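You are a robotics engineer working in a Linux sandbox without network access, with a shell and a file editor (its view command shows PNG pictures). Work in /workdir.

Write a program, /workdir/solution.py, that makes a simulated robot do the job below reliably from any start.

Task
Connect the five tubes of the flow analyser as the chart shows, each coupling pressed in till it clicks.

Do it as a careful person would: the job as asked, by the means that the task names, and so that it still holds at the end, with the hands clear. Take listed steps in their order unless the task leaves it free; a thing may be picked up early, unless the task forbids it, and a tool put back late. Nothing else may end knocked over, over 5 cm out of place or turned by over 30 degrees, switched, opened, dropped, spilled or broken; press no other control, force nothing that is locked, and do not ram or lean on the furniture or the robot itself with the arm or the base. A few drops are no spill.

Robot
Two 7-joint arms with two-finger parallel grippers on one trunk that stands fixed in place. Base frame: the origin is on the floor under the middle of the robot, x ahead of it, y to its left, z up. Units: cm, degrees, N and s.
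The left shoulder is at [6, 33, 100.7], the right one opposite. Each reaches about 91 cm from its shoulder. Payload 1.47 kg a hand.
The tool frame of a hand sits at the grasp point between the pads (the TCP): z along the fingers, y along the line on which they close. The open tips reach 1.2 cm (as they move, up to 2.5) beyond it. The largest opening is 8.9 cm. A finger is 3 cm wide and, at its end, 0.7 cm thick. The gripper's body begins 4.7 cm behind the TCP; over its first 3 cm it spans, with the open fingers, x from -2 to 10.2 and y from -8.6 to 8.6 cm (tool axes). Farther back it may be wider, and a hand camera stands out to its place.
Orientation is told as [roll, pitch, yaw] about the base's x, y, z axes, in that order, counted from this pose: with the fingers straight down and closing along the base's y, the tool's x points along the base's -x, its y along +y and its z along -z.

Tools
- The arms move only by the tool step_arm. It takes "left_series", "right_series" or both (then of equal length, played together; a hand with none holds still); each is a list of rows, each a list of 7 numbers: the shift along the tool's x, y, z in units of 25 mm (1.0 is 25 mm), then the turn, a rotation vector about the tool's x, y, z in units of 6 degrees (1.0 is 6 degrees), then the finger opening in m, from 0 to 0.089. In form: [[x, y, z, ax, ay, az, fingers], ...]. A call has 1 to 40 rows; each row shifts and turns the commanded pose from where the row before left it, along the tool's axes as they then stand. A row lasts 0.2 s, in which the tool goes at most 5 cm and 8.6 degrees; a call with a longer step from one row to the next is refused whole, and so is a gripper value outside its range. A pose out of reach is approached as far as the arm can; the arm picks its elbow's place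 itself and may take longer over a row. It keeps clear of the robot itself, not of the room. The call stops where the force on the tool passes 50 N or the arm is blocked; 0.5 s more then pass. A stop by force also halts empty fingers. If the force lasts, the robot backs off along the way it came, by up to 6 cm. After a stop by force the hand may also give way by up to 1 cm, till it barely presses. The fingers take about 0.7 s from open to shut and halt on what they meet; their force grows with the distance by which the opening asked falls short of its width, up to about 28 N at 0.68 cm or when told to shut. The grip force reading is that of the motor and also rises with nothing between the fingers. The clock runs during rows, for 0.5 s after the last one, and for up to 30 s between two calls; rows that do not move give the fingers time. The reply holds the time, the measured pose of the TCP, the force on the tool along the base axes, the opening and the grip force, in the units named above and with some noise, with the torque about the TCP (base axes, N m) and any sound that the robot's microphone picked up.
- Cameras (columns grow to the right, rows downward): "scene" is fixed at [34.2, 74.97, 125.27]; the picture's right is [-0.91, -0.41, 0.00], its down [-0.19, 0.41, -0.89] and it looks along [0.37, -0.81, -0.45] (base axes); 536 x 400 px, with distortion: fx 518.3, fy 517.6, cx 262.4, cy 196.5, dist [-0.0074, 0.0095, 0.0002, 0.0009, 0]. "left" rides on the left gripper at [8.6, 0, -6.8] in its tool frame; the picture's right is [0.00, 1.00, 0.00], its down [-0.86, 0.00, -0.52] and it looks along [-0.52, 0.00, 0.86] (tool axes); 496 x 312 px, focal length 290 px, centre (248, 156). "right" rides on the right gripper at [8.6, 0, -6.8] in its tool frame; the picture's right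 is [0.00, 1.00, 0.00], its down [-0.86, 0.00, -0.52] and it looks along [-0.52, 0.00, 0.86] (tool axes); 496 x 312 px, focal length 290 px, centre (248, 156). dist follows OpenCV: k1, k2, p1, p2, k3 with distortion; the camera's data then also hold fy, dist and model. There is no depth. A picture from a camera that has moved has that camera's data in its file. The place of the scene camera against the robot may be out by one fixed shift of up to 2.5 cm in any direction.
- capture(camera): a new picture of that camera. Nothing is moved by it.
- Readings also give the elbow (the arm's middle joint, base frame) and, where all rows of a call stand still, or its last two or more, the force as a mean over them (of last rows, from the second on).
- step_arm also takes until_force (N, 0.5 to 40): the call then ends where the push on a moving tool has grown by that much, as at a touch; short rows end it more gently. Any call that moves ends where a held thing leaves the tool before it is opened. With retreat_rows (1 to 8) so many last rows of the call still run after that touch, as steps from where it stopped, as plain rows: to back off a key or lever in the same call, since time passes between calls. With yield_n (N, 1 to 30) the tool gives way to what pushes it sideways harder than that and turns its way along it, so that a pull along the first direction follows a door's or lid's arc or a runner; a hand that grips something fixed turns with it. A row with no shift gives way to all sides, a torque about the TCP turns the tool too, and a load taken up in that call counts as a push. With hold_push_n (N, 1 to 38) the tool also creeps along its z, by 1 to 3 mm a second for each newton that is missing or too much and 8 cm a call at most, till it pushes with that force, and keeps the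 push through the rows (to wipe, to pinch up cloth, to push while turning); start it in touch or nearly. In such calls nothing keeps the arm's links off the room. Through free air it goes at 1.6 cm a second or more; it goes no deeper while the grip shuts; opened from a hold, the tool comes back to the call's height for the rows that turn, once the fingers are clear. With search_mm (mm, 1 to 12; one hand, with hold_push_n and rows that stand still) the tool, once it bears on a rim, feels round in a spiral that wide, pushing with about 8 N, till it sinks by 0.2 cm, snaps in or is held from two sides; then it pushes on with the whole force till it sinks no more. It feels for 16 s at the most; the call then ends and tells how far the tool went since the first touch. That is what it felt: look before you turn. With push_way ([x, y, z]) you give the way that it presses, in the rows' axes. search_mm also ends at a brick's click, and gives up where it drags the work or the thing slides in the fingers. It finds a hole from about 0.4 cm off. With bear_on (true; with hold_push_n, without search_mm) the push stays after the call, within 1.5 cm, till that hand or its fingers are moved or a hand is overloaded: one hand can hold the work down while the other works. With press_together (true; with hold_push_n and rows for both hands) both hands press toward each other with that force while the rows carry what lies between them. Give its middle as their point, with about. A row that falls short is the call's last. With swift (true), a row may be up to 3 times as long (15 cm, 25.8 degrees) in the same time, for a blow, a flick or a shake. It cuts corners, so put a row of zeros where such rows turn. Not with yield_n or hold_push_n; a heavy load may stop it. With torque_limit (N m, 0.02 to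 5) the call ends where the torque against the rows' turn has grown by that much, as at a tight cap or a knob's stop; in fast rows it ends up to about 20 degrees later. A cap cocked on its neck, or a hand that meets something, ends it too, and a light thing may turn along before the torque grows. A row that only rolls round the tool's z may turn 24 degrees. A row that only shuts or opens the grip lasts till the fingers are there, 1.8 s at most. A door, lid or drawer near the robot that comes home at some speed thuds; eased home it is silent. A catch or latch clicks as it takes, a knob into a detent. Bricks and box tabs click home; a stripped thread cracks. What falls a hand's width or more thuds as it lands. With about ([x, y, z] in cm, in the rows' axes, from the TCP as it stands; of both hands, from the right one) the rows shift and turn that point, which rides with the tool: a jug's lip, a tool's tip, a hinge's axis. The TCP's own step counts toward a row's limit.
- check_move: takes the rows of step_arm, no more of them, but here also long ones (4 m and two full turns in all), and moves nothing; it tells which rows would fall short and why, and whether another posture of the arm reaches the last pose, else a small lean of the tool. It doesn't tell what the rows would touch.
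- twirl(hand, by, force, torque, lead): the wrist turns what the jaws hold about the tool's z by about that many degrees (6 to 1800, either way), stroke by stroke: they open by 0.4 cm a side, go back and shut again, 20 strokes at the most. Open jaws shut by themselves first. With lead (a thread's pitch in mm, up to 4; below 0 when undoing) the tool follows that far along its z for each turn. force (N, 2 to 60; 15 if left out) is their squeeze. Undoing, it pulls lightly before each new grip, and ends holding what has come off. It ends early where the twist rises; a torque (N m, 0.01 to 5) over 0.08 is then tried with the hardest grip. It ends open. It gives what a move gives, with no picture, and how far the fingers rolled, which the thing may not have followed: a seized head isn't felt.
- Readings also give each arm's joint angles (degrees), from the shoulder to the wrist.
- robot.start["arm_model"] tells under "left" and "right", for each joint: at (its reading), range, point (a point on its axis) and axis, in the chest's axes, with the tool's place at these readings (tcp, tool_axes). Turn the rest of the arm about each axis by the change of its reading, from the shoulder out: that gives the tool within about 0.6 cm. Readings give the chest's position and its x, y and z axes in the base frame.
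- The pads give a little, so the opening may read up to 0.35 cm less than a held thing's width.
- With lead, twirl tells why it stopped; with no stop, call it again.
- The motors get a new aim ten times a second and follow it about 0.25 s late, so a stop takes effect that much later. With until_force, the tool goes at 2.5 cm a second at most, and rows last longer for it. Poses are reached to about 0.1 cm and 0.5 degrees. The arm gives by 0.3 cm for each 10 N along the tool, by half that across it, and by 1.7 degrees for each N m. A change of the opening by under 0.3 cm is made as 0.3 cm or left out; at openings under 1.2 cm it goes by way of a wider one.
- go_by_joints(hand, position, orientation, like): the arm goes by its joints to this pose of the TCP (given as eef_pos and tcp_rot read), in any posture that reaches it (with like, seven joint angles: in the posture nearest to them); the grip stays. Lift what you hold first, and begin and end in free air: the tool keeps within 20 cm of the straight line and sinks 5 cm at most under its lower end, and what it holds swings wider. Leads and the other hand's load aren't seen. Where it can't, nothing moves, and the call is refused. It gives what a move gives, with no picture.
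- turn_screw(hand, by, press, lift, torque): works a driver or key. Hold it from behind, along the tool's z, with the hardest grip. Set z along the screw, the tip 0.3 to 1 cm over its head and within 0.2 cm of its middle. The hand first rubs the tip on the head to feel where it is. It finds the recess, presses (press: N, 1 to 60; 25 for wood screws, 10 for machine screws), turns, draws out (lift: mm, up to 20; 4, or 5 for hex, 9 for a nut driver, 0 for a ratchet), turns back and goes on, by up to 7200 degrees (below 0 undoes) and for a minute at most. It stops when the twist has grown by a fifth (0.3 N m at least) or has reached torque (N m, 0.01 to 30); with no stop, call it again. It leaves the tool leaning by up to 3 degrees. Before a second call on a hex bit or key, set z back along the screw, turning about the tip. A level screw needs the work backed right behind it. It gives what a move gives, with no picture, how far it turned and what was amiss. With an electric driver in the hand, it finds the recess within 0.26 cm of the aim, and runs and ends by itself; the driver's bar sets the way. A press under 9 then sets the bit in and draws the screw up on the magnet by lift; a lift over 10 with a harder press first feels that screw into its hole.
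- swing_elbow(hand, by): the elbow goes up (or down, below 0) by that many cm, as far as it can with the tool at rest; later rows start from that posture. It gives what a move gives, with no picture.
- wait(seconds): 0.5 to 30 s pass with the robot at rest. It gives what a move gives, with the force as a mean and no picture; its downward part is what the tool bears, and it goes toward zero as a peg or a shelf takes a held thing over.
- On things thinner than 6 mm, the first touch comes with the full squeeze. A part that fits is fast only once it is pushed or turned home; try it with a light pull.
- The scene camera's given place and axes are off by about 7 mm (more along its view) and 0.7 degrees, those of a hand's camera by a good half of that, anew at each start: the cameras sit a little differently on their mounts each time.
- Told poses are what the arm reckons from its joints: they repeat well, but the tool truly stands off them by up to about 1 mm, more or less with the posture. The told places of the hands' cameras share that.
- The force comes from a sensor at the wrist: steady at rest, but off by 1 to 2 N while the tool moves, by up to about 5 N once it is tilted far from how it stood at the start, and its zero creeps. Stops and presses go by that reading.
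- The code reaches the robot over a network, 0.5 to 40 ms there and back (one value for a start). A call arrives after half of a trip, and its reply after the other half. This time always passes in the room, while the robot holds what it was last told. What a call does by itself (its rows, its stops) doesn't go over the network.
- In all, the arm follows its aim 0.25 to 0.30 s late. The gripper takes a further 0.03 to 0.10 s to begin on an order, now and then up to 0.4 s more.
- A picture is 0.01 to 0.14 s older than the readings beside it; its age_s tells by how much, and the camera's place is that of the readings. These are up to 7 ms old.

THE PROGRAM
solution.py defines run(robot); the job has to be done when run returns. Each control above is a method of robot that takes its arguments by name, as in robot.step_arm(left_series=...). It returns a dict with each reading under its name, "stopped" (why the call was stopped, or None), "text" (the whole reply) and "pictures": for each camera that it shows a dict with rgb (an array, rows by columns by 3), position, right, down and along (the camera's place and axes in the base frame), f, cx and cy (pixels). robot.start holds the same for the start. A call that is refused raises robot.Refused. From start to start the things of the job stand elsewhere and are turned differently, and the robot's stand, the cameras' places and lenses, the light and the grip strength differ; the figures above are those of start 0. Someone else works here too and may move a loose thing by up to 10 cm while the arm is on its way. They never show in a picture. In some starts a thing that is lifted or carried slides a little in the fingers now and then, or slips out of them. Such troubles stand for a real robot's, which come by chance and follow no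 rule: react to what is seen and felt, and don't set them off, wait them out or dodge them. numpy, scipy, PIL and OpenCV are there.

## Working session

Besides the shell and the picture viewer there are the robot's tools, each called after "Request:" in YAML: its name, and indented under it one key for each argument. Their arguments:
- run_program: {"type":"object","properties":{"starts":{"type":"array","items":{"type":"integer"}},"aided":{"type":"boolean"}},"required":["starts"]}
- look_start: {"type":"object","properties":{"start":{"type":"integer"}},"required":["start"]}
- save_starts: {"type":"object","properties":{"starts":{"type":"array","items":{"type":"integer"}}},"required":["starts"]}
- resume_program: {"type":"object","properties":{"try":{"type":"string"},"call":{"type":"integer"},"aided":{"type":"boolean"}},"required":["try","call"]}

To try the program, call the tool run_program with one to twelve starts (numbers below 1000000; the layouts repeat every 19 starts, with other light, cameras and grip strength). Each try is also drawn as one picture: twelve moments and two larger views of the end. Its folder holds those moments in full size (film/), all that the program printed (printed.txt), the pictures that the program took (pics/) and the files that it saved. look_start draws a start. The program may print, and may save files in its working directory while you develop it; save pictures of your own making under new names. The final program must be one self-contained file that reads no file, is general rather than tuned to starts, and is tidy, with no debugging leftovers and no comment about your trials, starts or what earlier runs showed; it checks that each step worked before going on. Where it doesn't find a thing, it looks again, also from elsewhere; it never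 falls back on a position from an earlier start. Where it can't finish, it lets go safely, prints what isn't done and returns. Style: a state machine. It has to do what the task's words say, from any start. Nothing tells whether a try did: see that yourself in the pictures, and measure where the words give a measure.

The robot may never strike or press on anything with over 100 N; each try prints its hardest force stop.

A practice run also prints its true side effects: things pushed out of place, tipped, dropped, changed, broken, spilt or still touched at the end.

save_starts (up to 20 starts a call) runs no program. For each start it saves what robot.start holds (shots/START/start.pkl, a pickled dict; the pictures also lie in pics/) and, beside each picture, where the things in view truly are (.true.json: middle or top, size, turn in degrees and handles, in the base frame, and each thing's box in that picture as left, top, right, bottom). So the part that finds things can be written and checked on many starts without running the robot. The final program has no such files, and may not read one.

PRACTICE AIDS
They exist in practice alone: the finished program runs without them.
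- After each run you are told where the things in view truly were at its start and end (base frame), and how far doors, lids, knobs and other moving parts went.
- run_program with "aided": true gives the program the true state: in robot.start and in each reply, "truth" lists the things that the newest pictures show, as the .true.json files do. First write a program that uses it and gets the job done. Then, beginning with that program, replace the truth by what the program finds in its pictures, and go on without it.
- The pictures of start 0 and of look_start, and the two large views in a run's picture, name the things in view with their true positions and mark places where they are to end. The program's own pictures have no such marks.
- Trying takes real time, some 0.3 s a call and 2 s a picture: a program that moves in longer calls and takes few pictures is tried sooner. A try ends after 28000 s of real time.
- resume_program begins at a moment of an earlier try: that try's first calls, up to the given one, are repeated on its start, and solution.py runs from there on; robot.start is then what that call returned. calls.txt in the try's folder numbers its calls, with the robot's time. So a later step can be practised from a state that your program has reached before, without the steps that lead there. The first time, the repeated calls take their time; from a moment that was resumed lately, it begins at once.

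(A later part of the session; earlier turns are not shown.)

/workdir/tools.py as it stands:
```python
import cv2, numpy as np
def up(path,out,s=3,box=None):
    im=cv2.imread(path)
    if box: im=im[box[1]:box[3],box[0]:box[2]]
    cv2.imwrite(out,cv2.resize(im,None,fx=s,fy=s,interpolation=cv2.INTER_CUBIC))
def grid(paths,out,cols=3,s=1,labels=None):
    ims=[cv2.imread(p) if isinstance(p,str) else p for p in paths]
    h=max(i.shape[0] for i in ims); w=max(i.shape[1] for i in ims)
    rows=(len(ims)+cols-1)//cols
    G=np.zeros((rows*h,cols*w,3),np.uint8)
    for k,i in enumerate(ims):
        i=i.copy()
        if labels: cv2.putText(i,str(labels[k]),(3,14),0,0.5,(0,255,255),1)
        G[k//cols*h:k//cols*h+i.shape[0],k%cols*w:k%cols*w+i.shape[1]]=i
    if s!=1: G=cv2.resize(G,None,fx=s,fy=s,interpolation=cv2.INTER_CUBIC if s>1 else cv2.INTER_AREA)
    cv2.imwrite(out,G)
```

View /workdir/v/b.png

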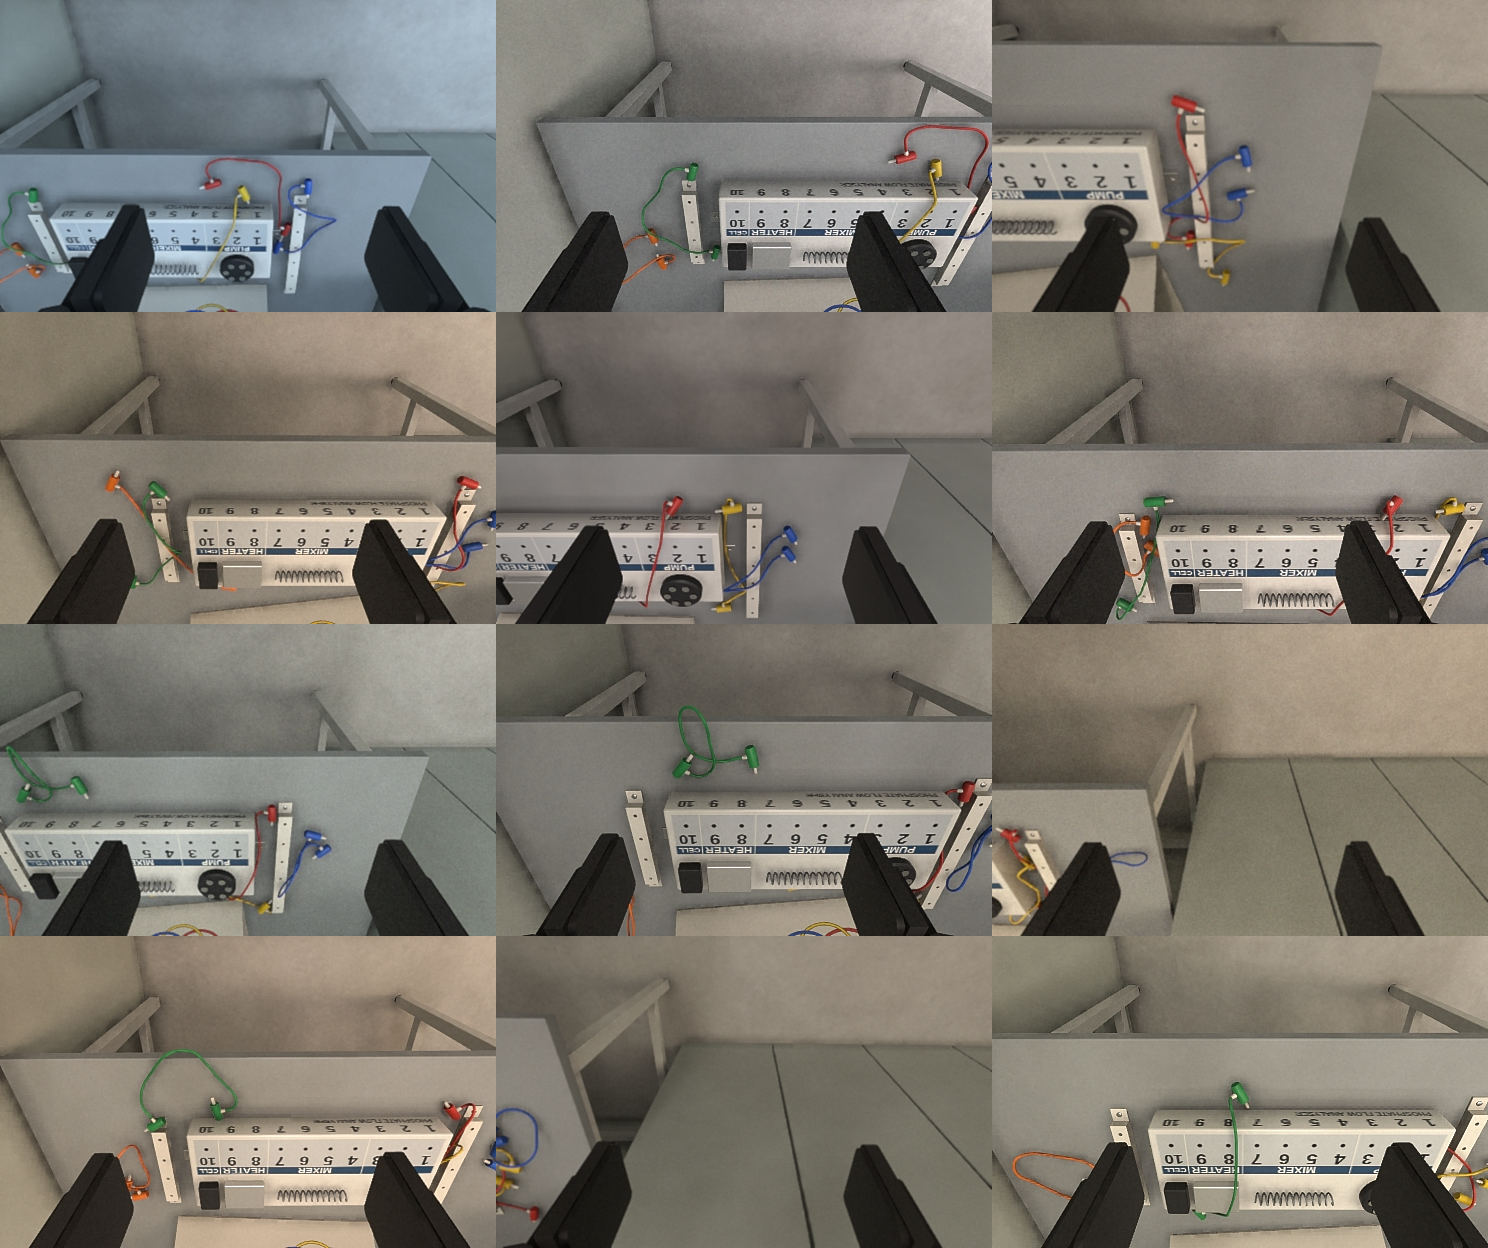

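```bash
cd /workdir && cat > base.py <<'E'
import time
import numpy as np
import cv2
from scipy.spatial.transform import Rotation as Rot

HOME_AXES = np.diag([-1.0, 1.0, -1.0])
UP = np.array([0.0, 0.0, 1.0])


def unit(v):
    v = np.asarray(v, float)
    return v / (np.linalg.norm(v) + 1e-12)


def rotvec(v):
    return cv2.Rodrigues(np.asarray(v, float).reshape(3, 1))[0]


def turn_between(a, b):
    """Rotation vector (base axes) that takes the frame a to the frame b."""
    return Rot.from_matrix(b @ a.T).as_rotvec()


def frame_from_rpy(rpy):
    return Rot.from_euler("xyz", rpy, degrees=True).as_matrix() @ HOME_AXES


def rpy_from_frame(frame):
    return Rot.from_matrix(frame @ HOME_AXES).as_euler("xyz", degrees=True)


def frame_from(z, x):
    z = unit(z)
    x = unit(np.asarray(x, float) - np.dot(x, z) * z)
    return np.column_stack([x, np.cross(z, x), z])


class Chain:
    def __init__(self, model, chest, chest_axes):
        A = np.array(chest_axes, float).T
        self.at = np.radians(model["at"])
        self.range = np.radians(model["range"])
        self.point = np.array(model["point"]) @ A.T + chest
        self.axis = np.array([unit(A @ a) for a in model["axis"]])
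        self.tcp = A @ model["tcp"] + chest
        u, _, vt = np.linalg.svd(A @ np.array(model["tool_axes"]).T)
        self.axes = u @ vt

    def forward(self, q):
        R, t = np.eye(3), np.zeros(3)
        points, axes = np.empty((7, 3)), np.empty((7, 3))
        for i in range(7):
            points[i], axes[i] = R @ self.point[i] + t, R @ self.axis[i]
            Ri = rotvec(self.axis[i] * (q[i] - self.at[i]))
            t = t + R @ (self.point[i] - Ri @ self.point[i])
            R = R @ Ri
        return R @ self.tcp + t, R @ self.axes, points, axes

    def inverse(self, pos, frame, q, steps=60):
        q = np.array(q, float)
        for _ in range(steps):
            p, R, points, axes = self.forward(q)
            err = np.r_[pos - p, 20 * cv2.Rodrigues(frame @ R.T)[0].ravel()]
            size = np.linalg.norm(err)
            if size < 0.02:
                return q
            J = np.vstack([np.cross(axes, p - points).T, 20 * axes.T])
            dq = J.T @ np.linalg.solve(J @ J.T + (0.2 + size) * np.eye(6), err)
            q = np.clip(q + dq * min(1, 0.4 / np.abs(dq).max()), self.range[:, 0], self.range[:, 1])
        return None
E
cat > explore_lib.py <<'E'

import pickle
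class Rig:
    def __init__(self, robot):
        self.robot = robot; self.last = robot.start
        self.grip = {h: robot.start[h+'_gripper_width']/100 for h in ('left','right')}
        self.n=0; self.t0=time.time()
    def pose(self, h):
        return np.array(self.last[h+'_eef_pos']), frame_from_rpy(self.last[h+'_tcp_rot'])
    def rows(self, h, pos, frame, grip=None, step=4.0, turn=8.0):
        p, R = self.pose(h)
        if grip is not None: self.grip[h]=grip
        rv = turn_between(R, frame); d=np.asarray(pos)-p
        n = max(1,int(np.ceil(max(np.linalg.norm(d)/step, np.degrees(np.linalg.norm(rv))/turn))))
        out=[]
        for i in range(n):
            Ri = rotvec(rv*i/n)@R
            out.append([*(Ri.T@d/n/2.5), *(np.degrees(Ri.T@rv/n)/6), min(0.089,self.grip[h])])
        return [[float(x) for x in r] for r in out]
    def move(self, h, pos, frame, grip=None, step=4.0, turn=8.0, **kw):
        rows=self.rows(h,pos,frame,grip,step,turn)
        for i in range(0,len(rows),40):
            self.last=self.robot.step_arm(**{h+'_series':rows[i:i+40]},**kw)
            if self.last['stopped']: break
        self.report(h,pos,frame)
        return self.last
    def report(self,h,pos=None,frame=None):
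        p,R=self.pose(h)
        e='' if pos is None else 'err %s %.1f'%(np.round(p-pos,2),np.degrees(np.linalg.norm(turn_between(R,frame))))
        print('t%.1f real%.0f'%(self.last['t'],time.time()-self.t0),h,p,e,'F',self.last[h+'_contact_force'],'w',self.last[h+'_gripper_width'],self.last[h+'_grasp_force'],'q',self.last[h+'_joint angles'],self.last['stopped'],list(self.last.get('pictures',{})), self.last.get('sound',''))
    def fingers(self,h,grip):
        self.grip[h]=grip
        self.last=self.robot.step_arm(**{h+'_series':[[0,0,0,0,0,0,grip]]*2}); self.report(h)
    def joints(self,h,pos,frame,like=None):
        kw={} if like is None else {'like':[float(x) for x in like]}
        try:
            self.last=self.robot.go_by_joints(hand=h,position=[float(x) for x in pos],orientation=[float(x) for x in rpy_from_frame(frame)],**kw)
        except self.robot.Refused as e:
            print('REFUSED',e); return False
        self.report(h,pos,frame); return True
    def snap(self,cam,name=None):
        r=self.robot.capture(camera=cam); self.last=r
        pic=r['pictures'][cam]
        pickle.dump({k:v for k,v in r.items()},open('snap_%03d_%s.pkl'%(self.n,name or cam),'wb')); self.n+=1
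        return pic
def down(yaw=0,pitch=0):
    return rotvec([0,0,np.radians(yaw)])@rotvec([0,-np.radians(pitch),0])@HOME_AXES
E
cat > e1.py <<'E'
def run(robot):
    g=Rig(robot)
    print([a for a in dir(robot) if not a.startswith('_')])
    g.move('left',[62,15,100],down(0,0))
    print(g.last['text']); print(g.last.keys())
    g.snap('left')
    g.move('left',[62,12,84],down(0,0)); g.snap('left')
    g.move('left',[63,9.4,78],down(0,0)); g.snap('left')
    g.fingers('left',0.0); g.snap('left')
    g.move('left',[68,8,84],down(0,0)); g.snap('left')
    g.move('left',[70,0,83],down(0,-20)); g.snap('left')
    g.move('left',[66,12,100],down(0,30)); g.snap('left')
    g.move('right',[70,-28,92],down(0,0)); g.snap('right'); g.snap('scene')
    print(g.last['text']); print(g.last.keys())
E
cat base.py explore_lib.py e1.py > solution.py
```

```text
(no output)
```

Request:
run_program:
  starts: [0]
  aided: true

```text
start 0: the program crashed; ended at 2 s after 2 calls; force stops 0; side effects: none; picture: runs/002_start0/film.png
truly, at the start (base frame, cm): red tube middle [59.0, 18.4, 73.6]; red coupling middle [59.3, 9.4, 73.8], turned 20.0 degrees; red coupling middle [71.4, 24.2, 73.8], turned 54.0 degrees; yellow tube middle [73.7, 9.9, 77.7]; yellow coupling middle [62.2, 15.8, 73.9], turned 112.0 degrees; blue tube middle [68.4, 29.1, 74.4]; blue coupling middle [60.4, 27.8, 73.7], turned -86.0 degrees; blue coupling middle [75.6, 23.6, 74.0], turned -162.0 degrees; green tube middle [71.9, -30.4, 74.5]; green coupling middle [62.7, -25.6, 73.8], turned 70.0 degrees; green coupling middle [82.5, -22.6, 73.8], turned 75.0 degrees; orange tube middle [81.9, -37.6, 76.0]; orange coupling middle [78.1, -34.5, 73.7], turned -80.0 degrees; orange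 coupling middle [84.6, -33.5, 73.7], turned 105.0 degrees
truly, at the end (base frame, cm): red tube middle [59.0, 18.4, 73.6]; red coupling middle [59.3, 9.4, 73.8], turned 20.0 degrees; red coupling middle [71.4, 24.2, 73.8], turned 54.0 degrees; yellow tube middle [73.7, 9.9, 77.7]; yellow coupling middle [62.2, 15.8, 73.9], turned 112.0 degrees; yellow coupling middle [83.7, 0.7, 73.8], turned -46.0 degrees; blue tube middle [68.4, 29.1, 74.4]; blue coupling middle [60.4, 27.8, 73.7], turned -86.0 degrees; blue coupling middle [75.6, 23.6, 74.0], turned -162.0 degrees; green tube middle [71.9, -30.4, 74.5]; green coupling middle [62.7, -25.6, 73.8], turned 70.0 degrees; green coupling middle [82.5, -22.6, 73.8], turned 75.0 degrees; orange tube middle [81.9, -37.6, 76.0]; orange coupling middle [78.1, -34.5, 73.7], turned -80.0 degrees; orange coupling middle [84.6, -33.5, 73.7], turned 105.0 degrees; tubing chart middle [100.5, 0.6, 86.3], turned -88.0 degrees
['Refused', 'start']
t2.3 real2 left [61.99 15.01 99.91] err [-0.01  0.01 -0.09] 0.1 F [-0.3, 0.2, 0.0] w 8.87 0.0 q [48.9, 28.1, -41.8, 81.2, 18.7, 77.9, -173.6] None [] 
t: 2.3
left_eef_pos: [61.99, 15.01, 99.91]
left_tcp_rot: [0.0, 0.1, -0.1]
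left_contact_force: [-0.3, 0.2, 0.0]
left_torque: [-0.02, -0.06, 0.01]
left_gripper_width: 8.87
left_grasp_force: 0.0
left_joint angles: [48.9, 28.1, -41.8, 81.2, 18.7, 77.9, -173.6]
left_elbow: [20.02, 22.3, 124.7]
right_eef_pos: [43.22, -16.59, 107.63]
right_tcp_rot: [0.1, -0.1, 0.0]
right_contact_force: [0.2, -0.1, -0.2]
right_torque: [0.01, 0.02, 0.0]
right_gripper_width: 8.87
right_grasp_force: 0.0
right_joint angles: [55.0, -16.0, -26.8, 113.6, -7.2, 80.7, -149.7]
right_elbow: [5.91, -37.29, 130.2]
left joints allow a turn about the tool's z of: [0.0, -360.0]
chest position: [0.01, -0.0, 100.7]
chest axes: [[1.0, -0.0001, 0.0], [0.0001, 1.0, 0.0], [0.0, 0.0, 1.0]]
dict_keys(['stopped', 'text', 't', 'left_eef_pos', 'left_tcp_rot', 'left_contact_force', 'left_torque', 'left_gripper_width', 'left_grasp_force', 'left_joint angles', 'left_elbow', 'right_eef_pos', 'right_tcp_rot', 'right_contact_force', 'right_torque', 'right_gripper_width', 'right_grasp_force', 'right_joint angles', 'right_elbow', "left joints allow a turn about the tool's z of", 'chest position', 'chest axes', 'truth', 'pictures'])
Traceback (most recent call last):
  File "solution.py", line 124, in run
    g.move('left',[62,12,84],down(0,0)); g.snap('left')
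    ~~~~~~^^^^^^^^^^^^^^^^^^^^^^^^^^^^^
  File "solution.py", line 91, in move
    rows=self.rows(h,pos,frame,grip,step,turn)
  File "solution.py", line 81, in rows
    p, R = self.pose(h)
           ~~~~~~~~~^^^
  File "solution.py", line 79, in pose
    return np.array(self.last[h+'_eef_pos']), frame_from_rpy(self.last[h+'_tcp_rot'])
                    ~~~~~~~~~^^^^^^^^^^^^^^
KeyError: 'left_eef_pos'
```

```bash
cd /workdir && python3 - <<'E'
s=open('explore_lib.py').read()
s=s.replace("r=self.robot.capture(camera=cam); self.last=r","r=self.robot.capture(camera=cam); self.cap=r")
s=s.replace("pickle.dump({k:v for k,v in r.items()},","pickle.dump({**self.last,**r},")
open('explore_lib.py','w').write(s)
E
sed -i "s/    print(g.last\['text'\]); print(g.last.keys())/    pass/" e1.py; echo "    print(g.cap['text'],g.cap.keys())" >> e1.py; cat base.py explore_lib.py e1.py > solution.py
```

```text
(no output)
```

Request:
run_program:
  starts: [0]
  aided: true

```text
start 0: the program ran to its end; ended at 14 s after 17 calls; force stops 1, the hardest at 54 N; side effects: fa yellow tube is still touched; picture: runs/003_start0/film.png
truly, at the start (base frame, cm): red tube middle [59.0, 18.4, 73.6]; red coupling middle [59.3, 9.4, 73.8], turned 20.0 degrees; red coupling middle [71.4, 24.2, 73.8], turned 54.0 degrees; yellow tube middle [73.7, 9.9, 77.7]; yellow coupling middle [62.2, 15.8, 73.9], turned 112.0 degrees; blue tube middle [68.4, 29.1, 74.4]; blue coupling middle [60.4, 27.8, 73.7], turned -86.0 degrees; blue coupling middle [75.6, 23.6, 74.0], turned -162.0 degrees; green tube middle [71.9, -30.4, 74.5]; green coupling middle [62.7, -25.6, 73.8], turned 70.0 degrees; green coupling middle [82.5, -22.6, 73.8], turned 75.0 degrees; orange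 tube middle [81.9, -37.6, 76.0]; orange coupling middle [78.1, -34.5, 73.7], turned -80.0 degrees; orange coupling middle [84.6, -33.5, 73.7], turned 105.0 degrees
truly, at the end (base frame, cm): red tube middle [58.8, 18.4, 73.6]; red coupling middle [58.7, 9.2, 73.8], turned 19.0 degrees; red coupling middle [71.4, 24.2, 73.8], turned 54.0 degrees; yellow tube middle [71.7, 11.8, 92.7]; yellow coupling middle [67.2, 13.4, 94.7], turned 172.0 degrees; yellow coupling middle [73.0, 10.7, 79.1], turned -23.0 degrees; blue tube middle [68.4, 29.1, 74.4]; blue coupling middle [60.4, 27.8, 73.7], turned -86.0 degrees; blue coupling middle [75.6, 23.6, 74.0], turned -162.0 degrees; green tube middle [71.9, -30.4, 74.5]; green coupling middle [62.7, -25.6, 73.8], turned 70.0 degrees; green coupling middle [82.5, -22.6, 73.8], turned 75.0 degrees; orange tube middle [81.9, -37.6, 76.0]; orange coupling middle [78.1, -34.5, 73.7], turned -80.0 degrees; orange coupling middle [84.6, -33.5, 73.7], turned 105.0 degrees; tubing chart middle [100.5, 0.6, 86.3], turned -88.0 degrees
['Refused', 'start']
t2.2 real2 left [ 62.03  15.   100.  ] err [0.03 0.   0.  ] 0.2 F [0.0, -0.3, 0.8] w 8.87 0.0 q [48.6, 28.2, -41.6, 80.8, 18.7, 78.1, -173.6] None [] 
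t3.7 real4 left [62.01 12.   84.05] err [0.01 0.   0.05] 0.1 F [0.1, -0.3, 0.7] w 8.87 0.1 q [47.4, 36.9, -33.4, 93.3, 23.3, 56.9, -173.8] None [] 
t4.7 real6 left [62.97  9.37 77.84] err [-0.03 -0.03 -0.16] 0.4 F [-1.8, -0.3, -0.2] w 8.87 0.1 q [43.1, 44.8, -26.3, 89.0, 23.2, 52.0, -170.8] None [] 
t6.3 real9 left [62.98  9.44 78.02]  F [-1.5, -0.6, 2.3] w 0.27 28.1 q [43.0, 44.3, -26.2, 89.6, 23.4, 51.5, -171.0] None [] 
t7.7 real12 left [63.05  9.43 78.51] err [-4.95  1.43 -5.49] 8.3 F [-3.7, 0.5, 4.6] w 0.27 27.9 q [38.0, 49.7, -23.4, 76.5, 20.3, 66.3, -168.0] stopped in row 2 (left hand): the arm was blocked (hand on something outside); the commanded pose is now the measured one [] 
t8.7 real15 left [63.08  9.36 78.56] err [-6.92  9.36 -4.44] 8.4 F [-4.5, 1.0, 3.4] w 0.27 27.8 q [35.3, 53.6, -22.1, 68.3, 20.0, 74.2, -166.4] stopped in row 2 (left hand): the force on the tool passed its limit at 54 N (the readings are from after the stop); the commanded pose is now the measured one [] 
t10.4 real19 left [66.05 11.97 99.86] err [ 0.05 -0.03 -0.14] 0.1 F [-0.4, 0.1, 0.1] w 0.27 28.2 q [55.4, 16.0, -36.8, 106.5, -2.4, 32.6, -156.2] None [] 
t13.6 real25 right [ 69.91 -27.94  92.09] err [-0.09  0.06  0.09] 0.1 F [-0.1, 0.1, -0.2] w 8.87 0.1 q [4.4, 36.5, 0.2, 73.4, -0.1, 70.0, -175.4] None [] 
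taken dict_keys(['stopped', 'text', 'taken', 'truth', 'pictures'])
```

```bash
cd /workdir; ls runs/* runs/003*/pics
```

```text
runs/002_start0:
calls.txt
film
film.png
pics
printed.txt
snap_000_left.pkl
solution.py

runs/003_start0:
calls.txt
film
film.png
pics
printed.txt
snap_000_left.pkl
snap_001_left.pkl
snap_002_left.pkl
snap_003_left.pkl
snap_004_left.pkl
snap_005_left.pkl
snap_006_left.pkl
snap_007_right.pkl
snap_008_scene.pkl
solution.py

runs/003_start0/pics:
000_left.json
000_left.png
000_right.json
000_right.png
000_scene.json
000_scene.png
002_left.json
002_left.png
004_left.json
004_left.png
006_left.json
006_left.png
009_left.json
009_left.png
011_left.json
011_left.png
013_left.json
013_left.png
015_left.json
015_left.png
018_right.json
018_right.png
019_scene.json
019_scene.png
```

```bash
cd /workdir && python3 -c "
from tools import *
import glob
grid(sorted(glob.glob('runs/003*/pics/*.png'))[3:],'v/b.png',3)
"
```

```text
(no output)
```

View /workdir/v/b.png

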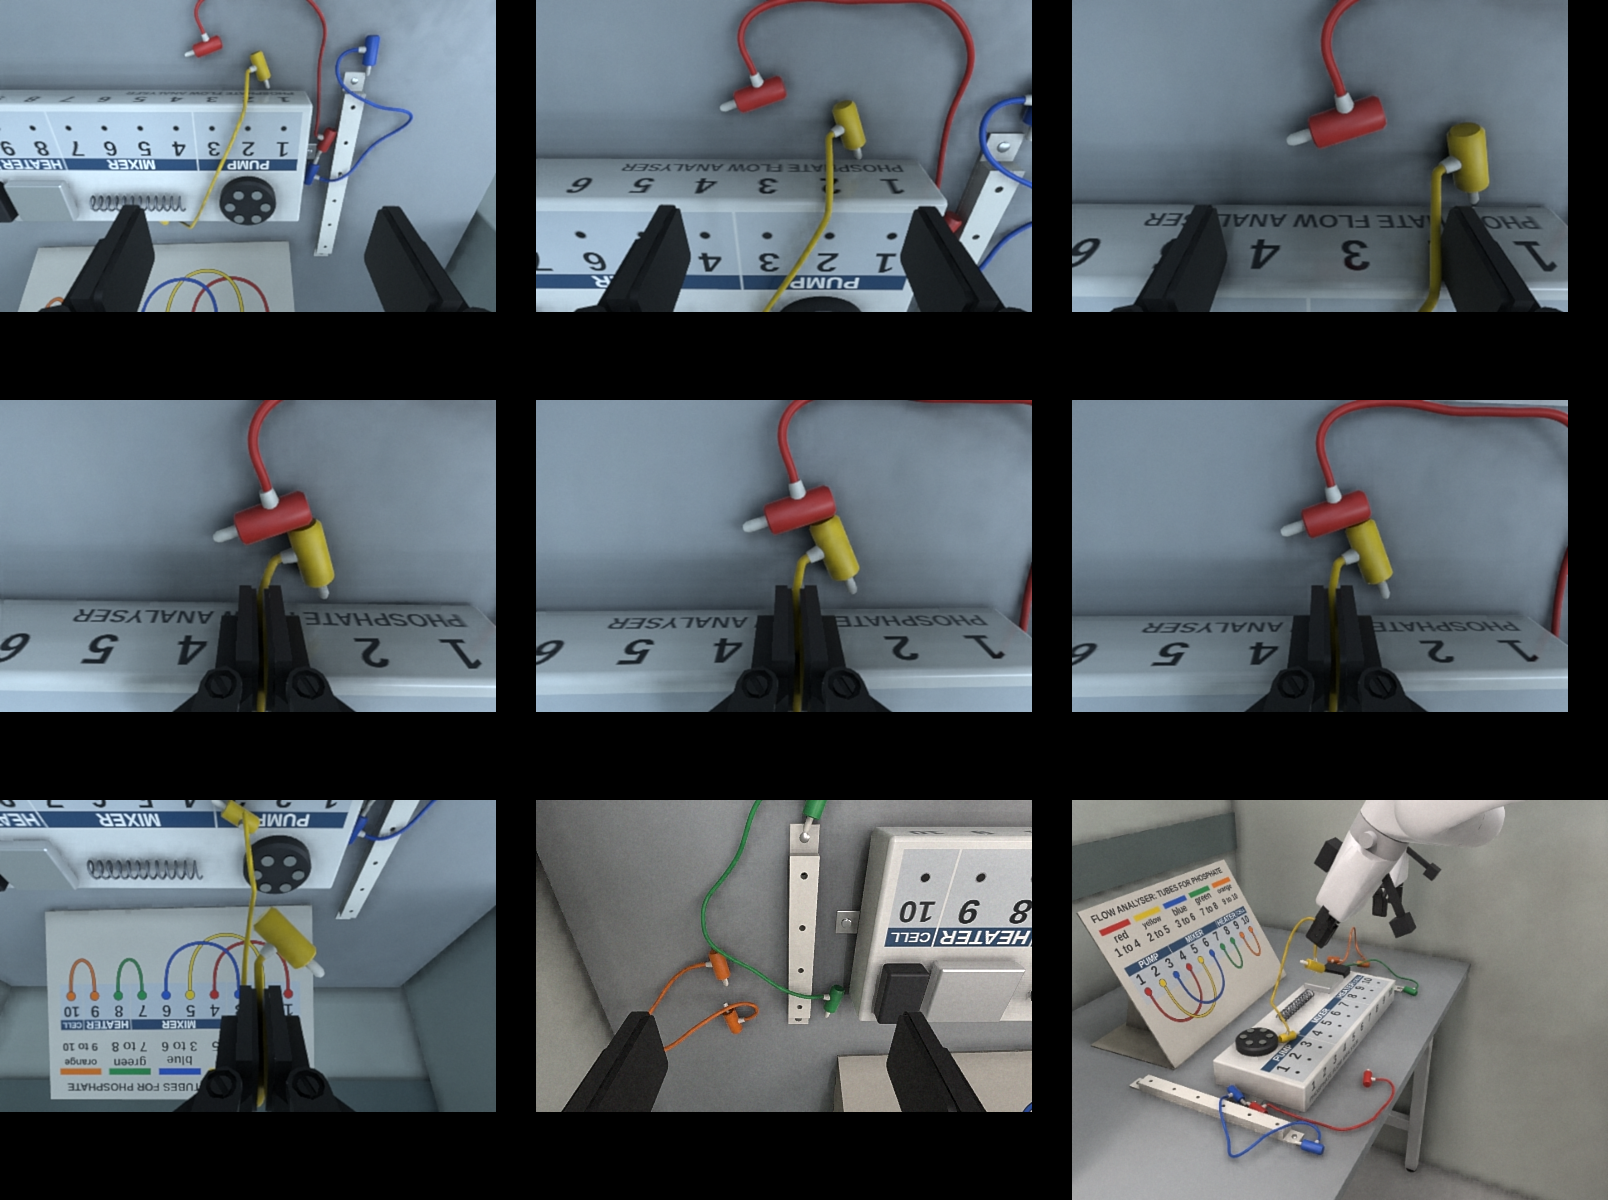

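View /workdir/runs/003_start0/film.png

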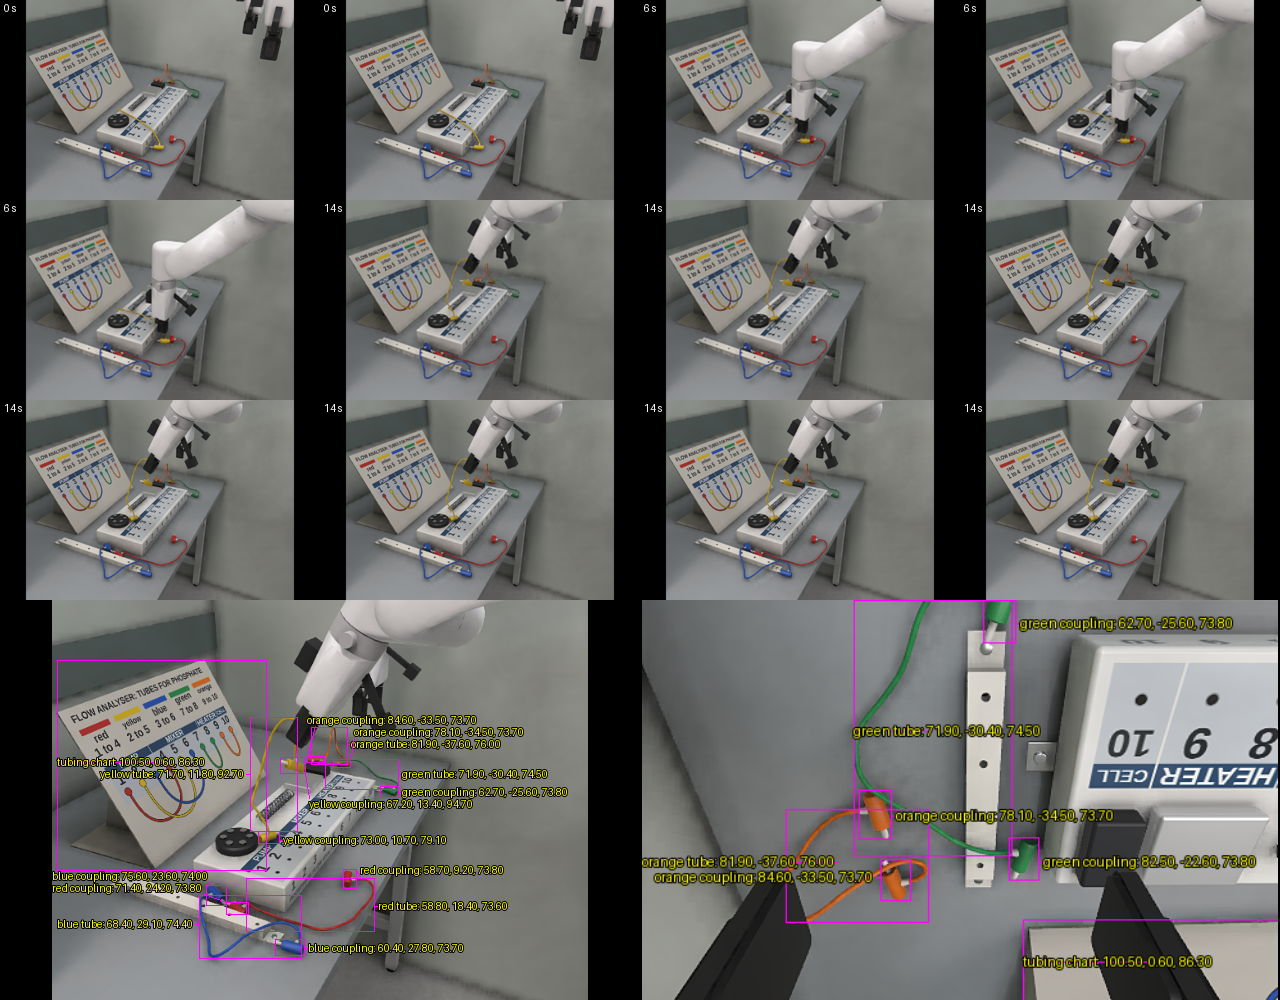

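```bash
cd /workdir && cat >> tools.py <<'E'
import pickle, json
def load(p):
    d=pickle.load(open(p,'rb')); pic=list(d['pictures'].values())[0]
    return d,pic
def camR(pic): return np.column_stack([pic['right'],pic['down'],pic['along']])
def proj(pic,P):
    q=(np.asarray(P,float)-pic['position'])@camR(pic)
    return q[...,:2]/q[...,2:]*pic['f']+[pic['cx'],pic['cy']]
def onz(pic,uv,z):
    d=camR(pic)@np.array([(uv[0]-pic['cx'])/pic['f'],(uv[1]-pic['cy'])/pic['f'],1])
    return pic['position']+d*(z-pic['position'][2])/d[2]
def ortho(pic,x0,x1,y0,y1,z,ppc):
    X,Y=np.meshgrid(np.arange(x1,x0,-1/ppc),np.arange(y1,y0,-1/ppc),indexing='ij')
    uv=proj(pic,np.stack([X,Y,np.full_like(X,z)],-1)).astype(np.float32)
    return cv2.remap(pic['rgb'][...,::-1].copy(),uv[...,0],uv[...,1],cv2.INTER_CUBIC)
def gridlines(im,x1,y1,ppc,step=1):
    im=im.copy()
    for k in range(0,int(im.shape[0]/ppc/step)+1):
        r=int(k*step*ppc); cv2.line(im,(0,r),(8,r),(0,255,255),1); cv2.putText(im,'%g'%(x1-k*step),(8,r+4),0,0.35,(0,255,255),1)
    for k in range(0,int(im.shape[1]/ppc/step)+1):
        r=int(k*step*ppc); cv2.line(im,(r,0),(r,8),(0,255,255),1); cv2.putText(im,'%g'%(y1-k*step),(r-6,18),0,0.35,(0,255,255),1)
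    return im
E
python3 -c "
from tools import *
d,p=load('runs/003_start0/snap_002_left.pkl')
print([t for t in d['truth'] if 'red c' in t['name']] if isinstance(d['truth'],list) else d['truth'])
a=ortho(p,55,63,6,14,73.7,100)
M=cv2.getRotationMatrix2D((400,400),-20,1); a=cv2.warpAffine(a,M,(800,800))
a=gridlines(a,8,8,100,0.5)
d,p=load('runs/003_start0/snap_000_left.pkl')
b=gridlines(ortho(p,55,95,-10,30,77.5,20),95,30,20,2)
grid([a,b],'v/a.png',2)
"
```

```text
[{'name': 'red coupling', 'centre': [59.3, 9.4, 73.8], 'size': [1.5, 2.1, 4.3], 'yaw': 20.0, 'tilt': 90, 'foot_top_z': [72.9, 74.7]}, {'name': 'red coupling', 'centre': [71.4, 24.2, 73.8], 'size': [1.5, 2.1, 4.3], 'yaw': 54.0, 'tilt': 88, 'foot_top_z': [72.9, 74.8]}]
```

View /workdir/v/a.png

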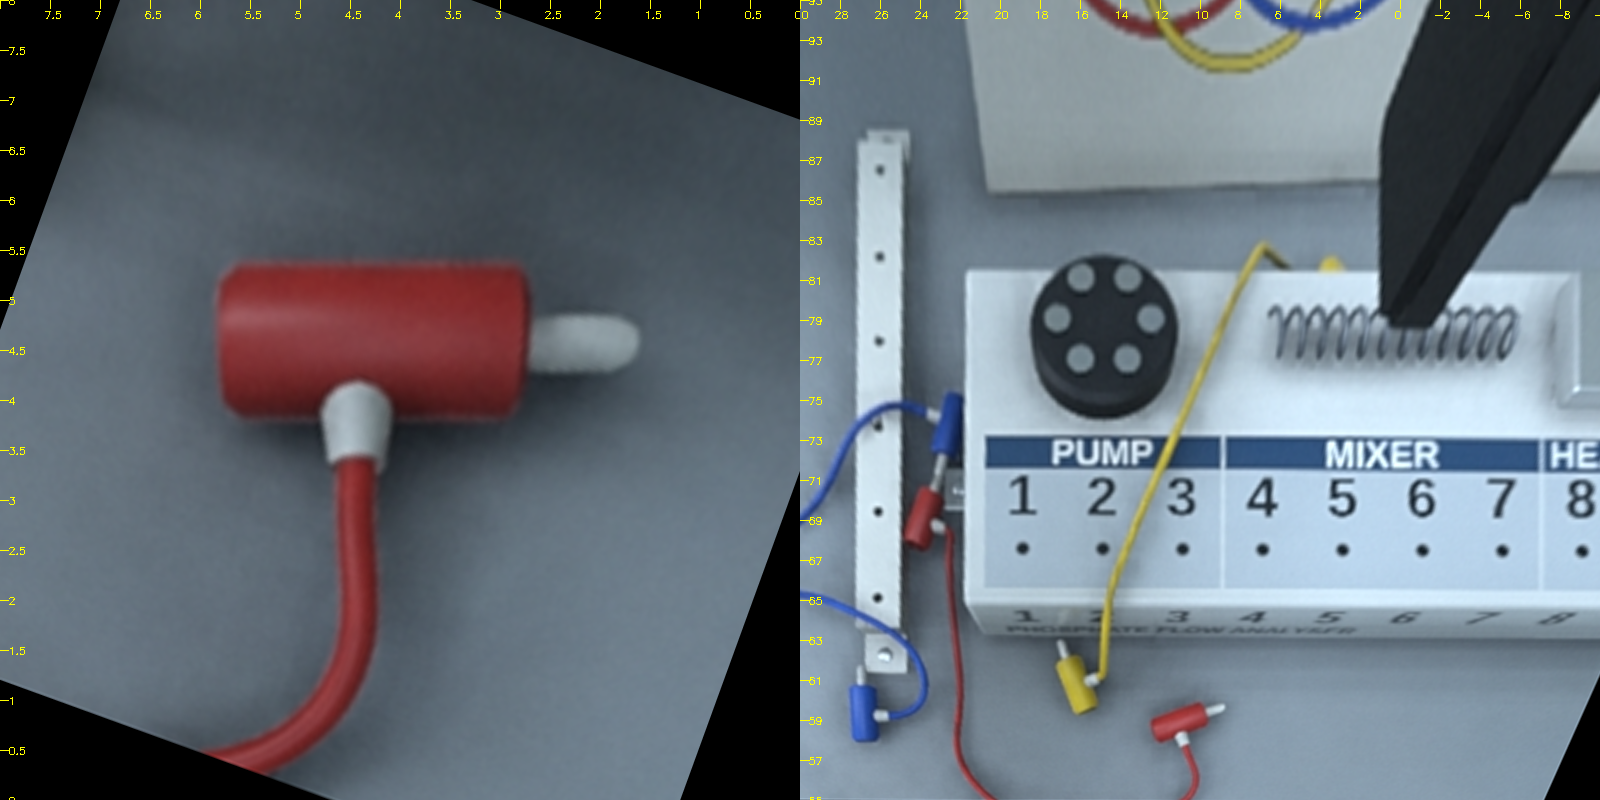

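```bash
cd /workdir && cat >> explore_lib.py <<'E'
def lookat(eye, target, xhint):
    """tool pose whose camera stands at eye and looks at target"""
    along=unit(np.array(target,float)-eye)
    dn=unit(-np.array(xhint,float)+np.dot(xhint,along)*along)
    C=np.column_stack([np.cross(dn,along),dn,along])
    Ct=np.column_stack([[0,1,0],unit([-0.856,0,-0.517]),unit([-0.517,0,0.856])])
    R=C@Ct.T
    return np.array(eye,float)-R@[8.6,0,-6.8],R
E
cat > e2.py <<'E'
def run(robot):
    g=Rig(robot)
    a=unit([0.34,-0.94,0]); top=np.array([58.85,11.52,73.75])
    R=frame_from([0,0,-1],-a)
    p=top+a*(0.85-1.5); p[2]=75.62
    g.move('left',p+[0,0,12],R,grip=0.03); g.snap('left')
    g.move('left',p+[0,0,3],R); g.snap('left')
    g.move('left',p,R,until_force=4); g.snap('left')
    g.fingers('left',0.0); g.snap('left')
    g.move('left',p+[0,0,10],R,step=2); g.snap('left')
    R2=frame_from([1,-0.3,0],[0,0,1])
    port=np.array([67.5,6.55,77.5])
    pin=np.array([-4.9,0,1.85])
    g.move('left',port+[0,0,4]-R2@pin,R2,step=2,turn=5); g.snap('left')
    e,Re=lookat([60,-12,86],port+[0,0,4],[0,0,1])
    g.joints('right',e,Re); g.snap('right'); g.snap('scene')
    g.move('left',port+[0,0,0.5]-R2@pin,R2,step=1); g.snap('right'); g.snap('left')
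    g.move('left',port+[0,0,-1.5]-R2@pin,R2,step=0.2,until_force=3); print(g.last['text']); g.snap('right')
E
cat base.py explore_lib.py e2.py > solution.py
```

```text
(no output)
```

Request:
run_program:
  starts: [0]
  aided: true

```text
start 0: the program ran to its end; ended at 21 s after 21 calls; force stops 0; side effects: none; picture: runs/004_start0/film.png
truly, at the start (base frame, cm): red tube middle [59.0, 18.4, 73.6]; red coupling middle [59.3, 9.4, 73.8], turned 20.0 degrees; red coupling middle [71.4, 24.2, 73.8], turned 54.0 degrees; yellow tube middle [73.7, 9.9, 77.7]; yellow coupling middle [62.2, 15.8, 73.9], turned 112.0 degrees; blue tube middle [68.4, 29.1, 74.4]; blue coupling middle [60.4, 27.8, 73.7], turned -86.0 degrees; blue coupling middle [75.6, 23.6, 74.0], turned -162.0 degrees; green tube middle [71.9, -30.4, 74.5]; green coupling middle [62.7, -25.6, 73.8], turned 70.0 degrees; green coupling middle [82.5, -22.6, 73.8], turned 75.0 degrees; orange tube middle [81.9, -37.6, 76.0]; orange coupling middle [78.1, -34.5, 73.7], turned -80.0 degrees; orange coupling middle [84.6, -33.5, 73.7], turned 105.0 degrees
truly, at the end (base frame, cm): red tube middle [59.0, 18.4, 73.6]; red coupling middle [59.3, 9.4, 73.8], turned 20.0 degrees; red coupling middle [71.4, 24.2, 73.8], turned 54.0 degrees; yellow tube middle [73.7, 9.9, 77.7]; yellow coupling middle [62.2, 15.8, 73.9], turned 112.0 degrees; blue tube middle [68.4, 29.1, 74.4]; blue coupling middle [60.4, 27.8, 73.7], turned -86.0 degrees; blue coupling middle [75.6, 23.6, 74.0], turned -162.0 degrees; green tube middle [71.9, -30.4, 74.5]; orange tube middle [81.9, -37.6, 76.0]; orange coupling middle [78.1, -34.5, 73.7], turned -80.0 degrees; orange coupling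 middle [84.6, -33.5, 73.7], turned 105.0 degrees; tubing chart middle [100.5, 0.6, 86.3], turned -88.0 degrees
t2.4 real2 left [55.67 12.71 90.55] err [-2.96  0.58  2.93] 8.6 F [-0.4, -0.8, 0.1] w 2.96 0.0 q [143.4, -86.1, -72.0, 100.9, -82.5, 106.6, -175.4] None [] 
t3.1 real4 left [55.78 12.65 89.44] err [-2.85  0.52 10.82] 8.1 F [-0.4, 0.0, 0.1] w 2.96 0.1 q [146.7, -95.7, -65.9, 101.2, -91.1, 114.7, -175.6] None [] 
t3.9 real5 left [55.92 12.75 89.28] err [-2.71  0.62 13.66] 8.6 F [-0.1, 0.1, 0.4] w 2.96 0.1 q [145.7, -93.5, -67.9, 101.1, -89.3, 112.4, -175.2] None [] 
t5.3 real6 left [55.81 12.74 89.28]  F [-0.4, 0.0, 0.3] w 0.0 22.7 q [145.7, -93.6, -67.9, 101.3, -89.3, 112.4, -175.1] None [] 
t6.1 real8 left [55.81 12.74 89.28] err [-2.82  0.61  3.66] 8.6 F [-0.5, 0.2, 0.2] w 0.0 22.6 q [145.7, -93.6, -67.9, 101.3, -89.3, 112.4, -175.1] None [] 
t6.8 real9 left [55.8  12.73 89.27] err [-9.93  5.65  2.87] 148.7 F [-0.3, 0.0, -0.2] w 0.0 22.8 q [146.6, -95.7, -66.1, 101.3, -91.2, 114.5, -175.1] None [] 
t10.2 real12 right [ 6.130e+01 -5.000e-02  8.395e+01] err [-2.14  3.45  3.95] 10.7 F [2.2, -1.3, -0.7] w 8.87 0.1 q [23.1, 58.5, -15.3, 100.4, 126.2, 105.9, -157.6] stopped (right hand): the arm was blocked (hand on something outside); the commanded pose is now the measured one [] 
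t11.0 real14 left [55.88 12.72 89.19] err [-9.85  5.64  6.29] 148.4 F [-0.5, 0.0, 0.4] w 0.0 23.0 q [146.0, -94.3, -67.4, 101.5, -90.4, 113.1, -175.1] None [] 
t21.1 real24 left [55.97 13.45 86.83] err [-9.76  6.37  5.93] 135.0 F [-0.4, 0.1, -0.2] w 0.0 22.1 q [143.4, -73.7, -84.7, 107.2, -85.1, 98.5, -175.4] None [] 
t: 21.1
left_eef_pos: [55.97, 13.45, 86.83]
left_tcp_rot: [13.0, 7.2, -65.0]
left_contact_force: [-0.4, 0.1, -0.2]
left_torque: [0.01, -0.07, 0.0]
left_gripper_width: 0.0
left_grasp_force: 22.1
left_joint angles: [143.4, -73.7, -84.7, 107.2, -85.1, 98.5, -175.4]
left_elbow: [31.6, 45.5, 109.4]
left hand out of reach, approached as far as the arm can: row 6 (row 6: joint 7 at its end (1 is at the shoulder); short by 0.3 cm and 3.0 degrees)
right_eef_pos: [61.3, -0.11, 83.96]
right_tcp_rot: [166.3, 73.3, 64.5]
right_contact_force: [1.6, -1.0, 0.1]
right_torque: [-0.03, -0.14, 0.2]
right_gripper_width: 8.87
right_grasp_force: 0.1
right_joint angles: [23.1, 58.5, -15.3, 100.4, 126.2, 105.9, -157.6]
right_elbow: [32.01, -23.49, 111.67]
left joints allow a turn about the tool's z of: [0.0, -350.0]
chest position: [-0.01, -0.0, 100.7]
chest axes: [[1.0, 0.0, 0.0001], [0.0, 1.0, 0.0], [-0.0001, 0.0, 1.0]]
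hardest press of base, trunk or arm so far: 36 N
stops so far: 1
```

```bash
cd /workdir && cat > show.py <<'E'
import sys,glob
from tools import *
d=sorted(glob.glob('runs/%s*'%sys.argv[1]))[0]
fs=sorted(glob.glob(d+'/pics/*.png'))
fs=[f for f in fs if '/000_' not in f]
if len(sys.argv)>2:
    sel=sys.argv[2]
    if ':' in sel:
        a,b=sel.split(':'); fs=[f for f in fs if int(a or 0)<=int(f.split('/')[-1].split('_')[0])<=int(b or 99999)]
    else:
        ids=[int(x) for x in sel.split(',')]; fs=[f for f in fs if int(f.split('/')[-1].split('_')[0]) in ids]
cols=int(sys.argv[3]) if len(sys.argv)>3 else 3
s=float(sys.argv[4]) if len(sys.argv)>4 else 1
ims=[cv2.imread(f) for f in fs]
ims=[i if i.shape[0]<=312 else cv2.resize(i,None,fx=312/i.shape[0],fy=312/i.shape[0],interpolation=cv2.INTER_AREA) for i in ims]
grid(ims,'v/b.png',cols,s,labels=[f.split('/')[-1][:-4] for f in fs])
print(len(fs))
E
python3 show.py 004
```

```text
11
```

View /workdir/v/b.png

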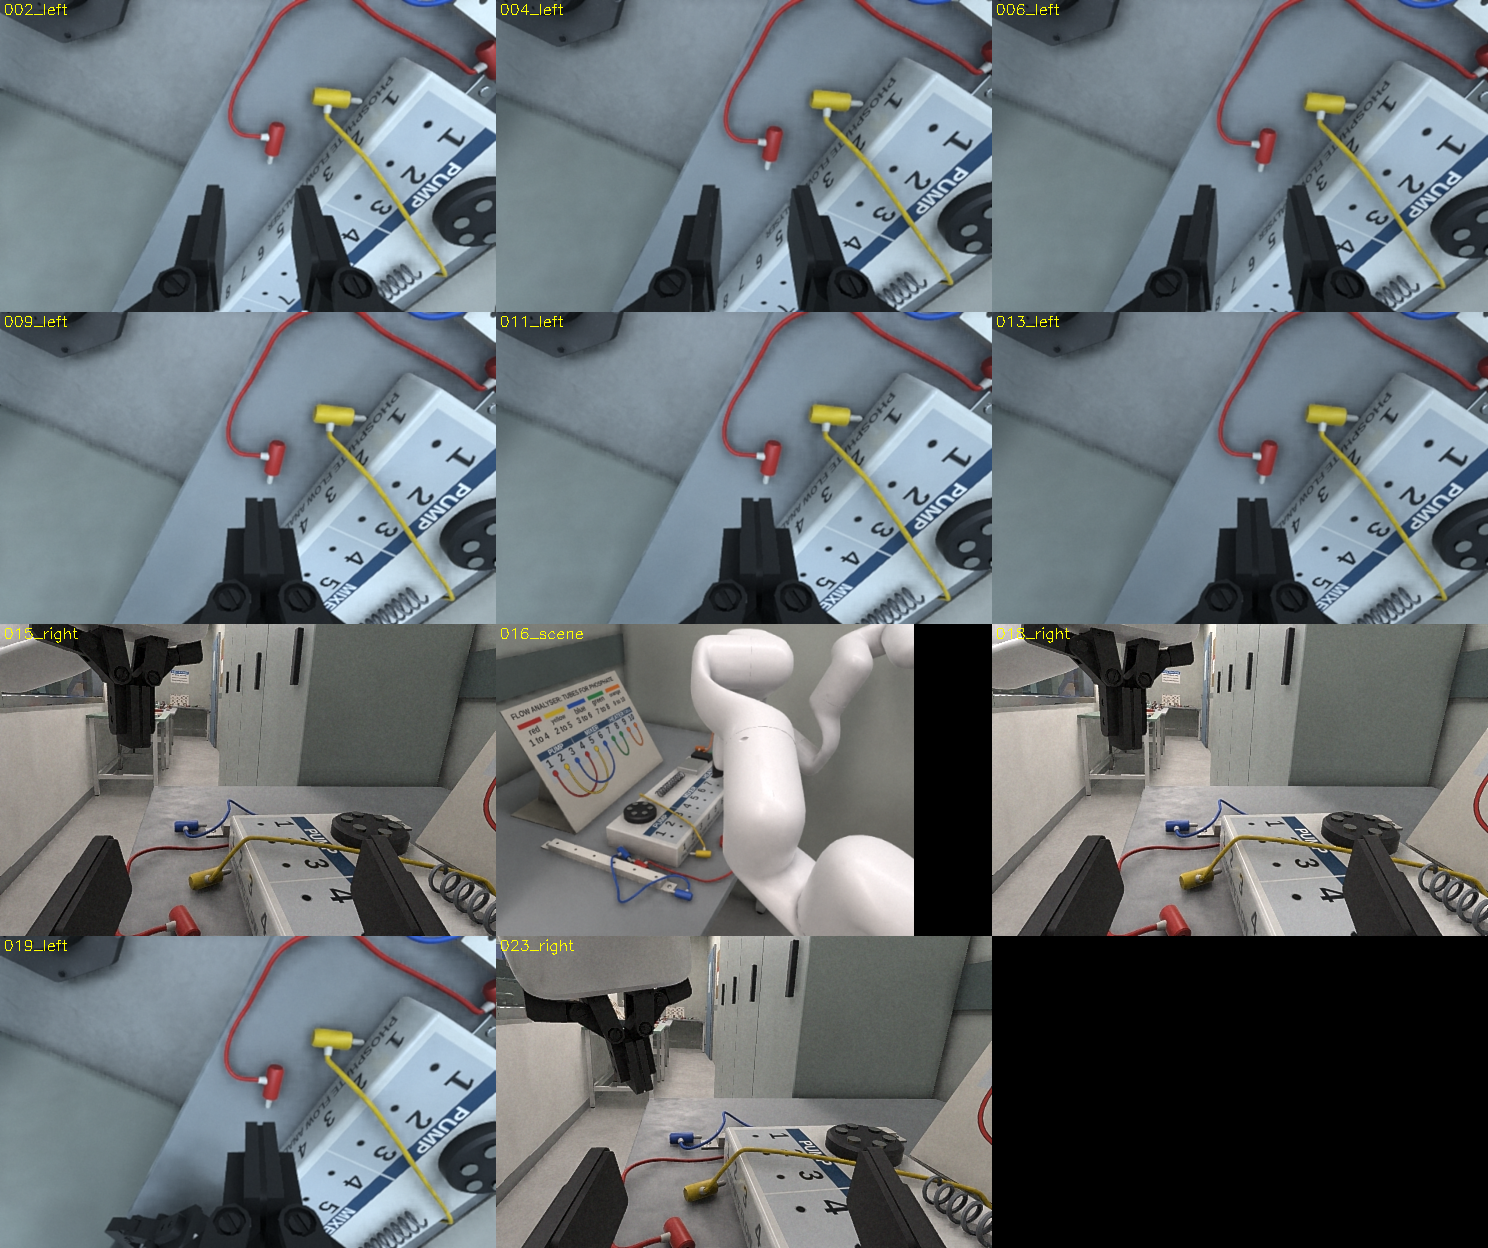

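```bash
cd /workdir && python3 -c "
from tools import *
ims=[]
for s in range(19):
    d=pickle.load(open(f'shots/{s}/start.pkl','rb'))
    ppc=3.2
    a=ortho(d['pictures']['scene'],40,125,-80,70,73,ppc)
    for c in ['left','right']:
        b=ortho(d['pictures'][c],40,125,-80,70,73,ppc)
        m=b.sum(-1)>170
        Y=np.arange(70,-80,-1/ppc)[None,:]; X=np.arange(125,40,-1/ppc)[:,None]
        if c=='right': m&=(Y<-5)&(X<90); a[m]=b[m]
    for y in range(-70,70,10): a[:,int((70-y)*ppc)][::4]=(0,255,255) if y else (0,0,255)
    for x in range(50,125,10): a[int((125-x)*ppc)][::4]=(0,255,255) if x!=50 else (0,0,255)
    ims.append(a)
grid(ims,'v/a.png',4,labels=range(19))
"
```

```text
(no output)
```

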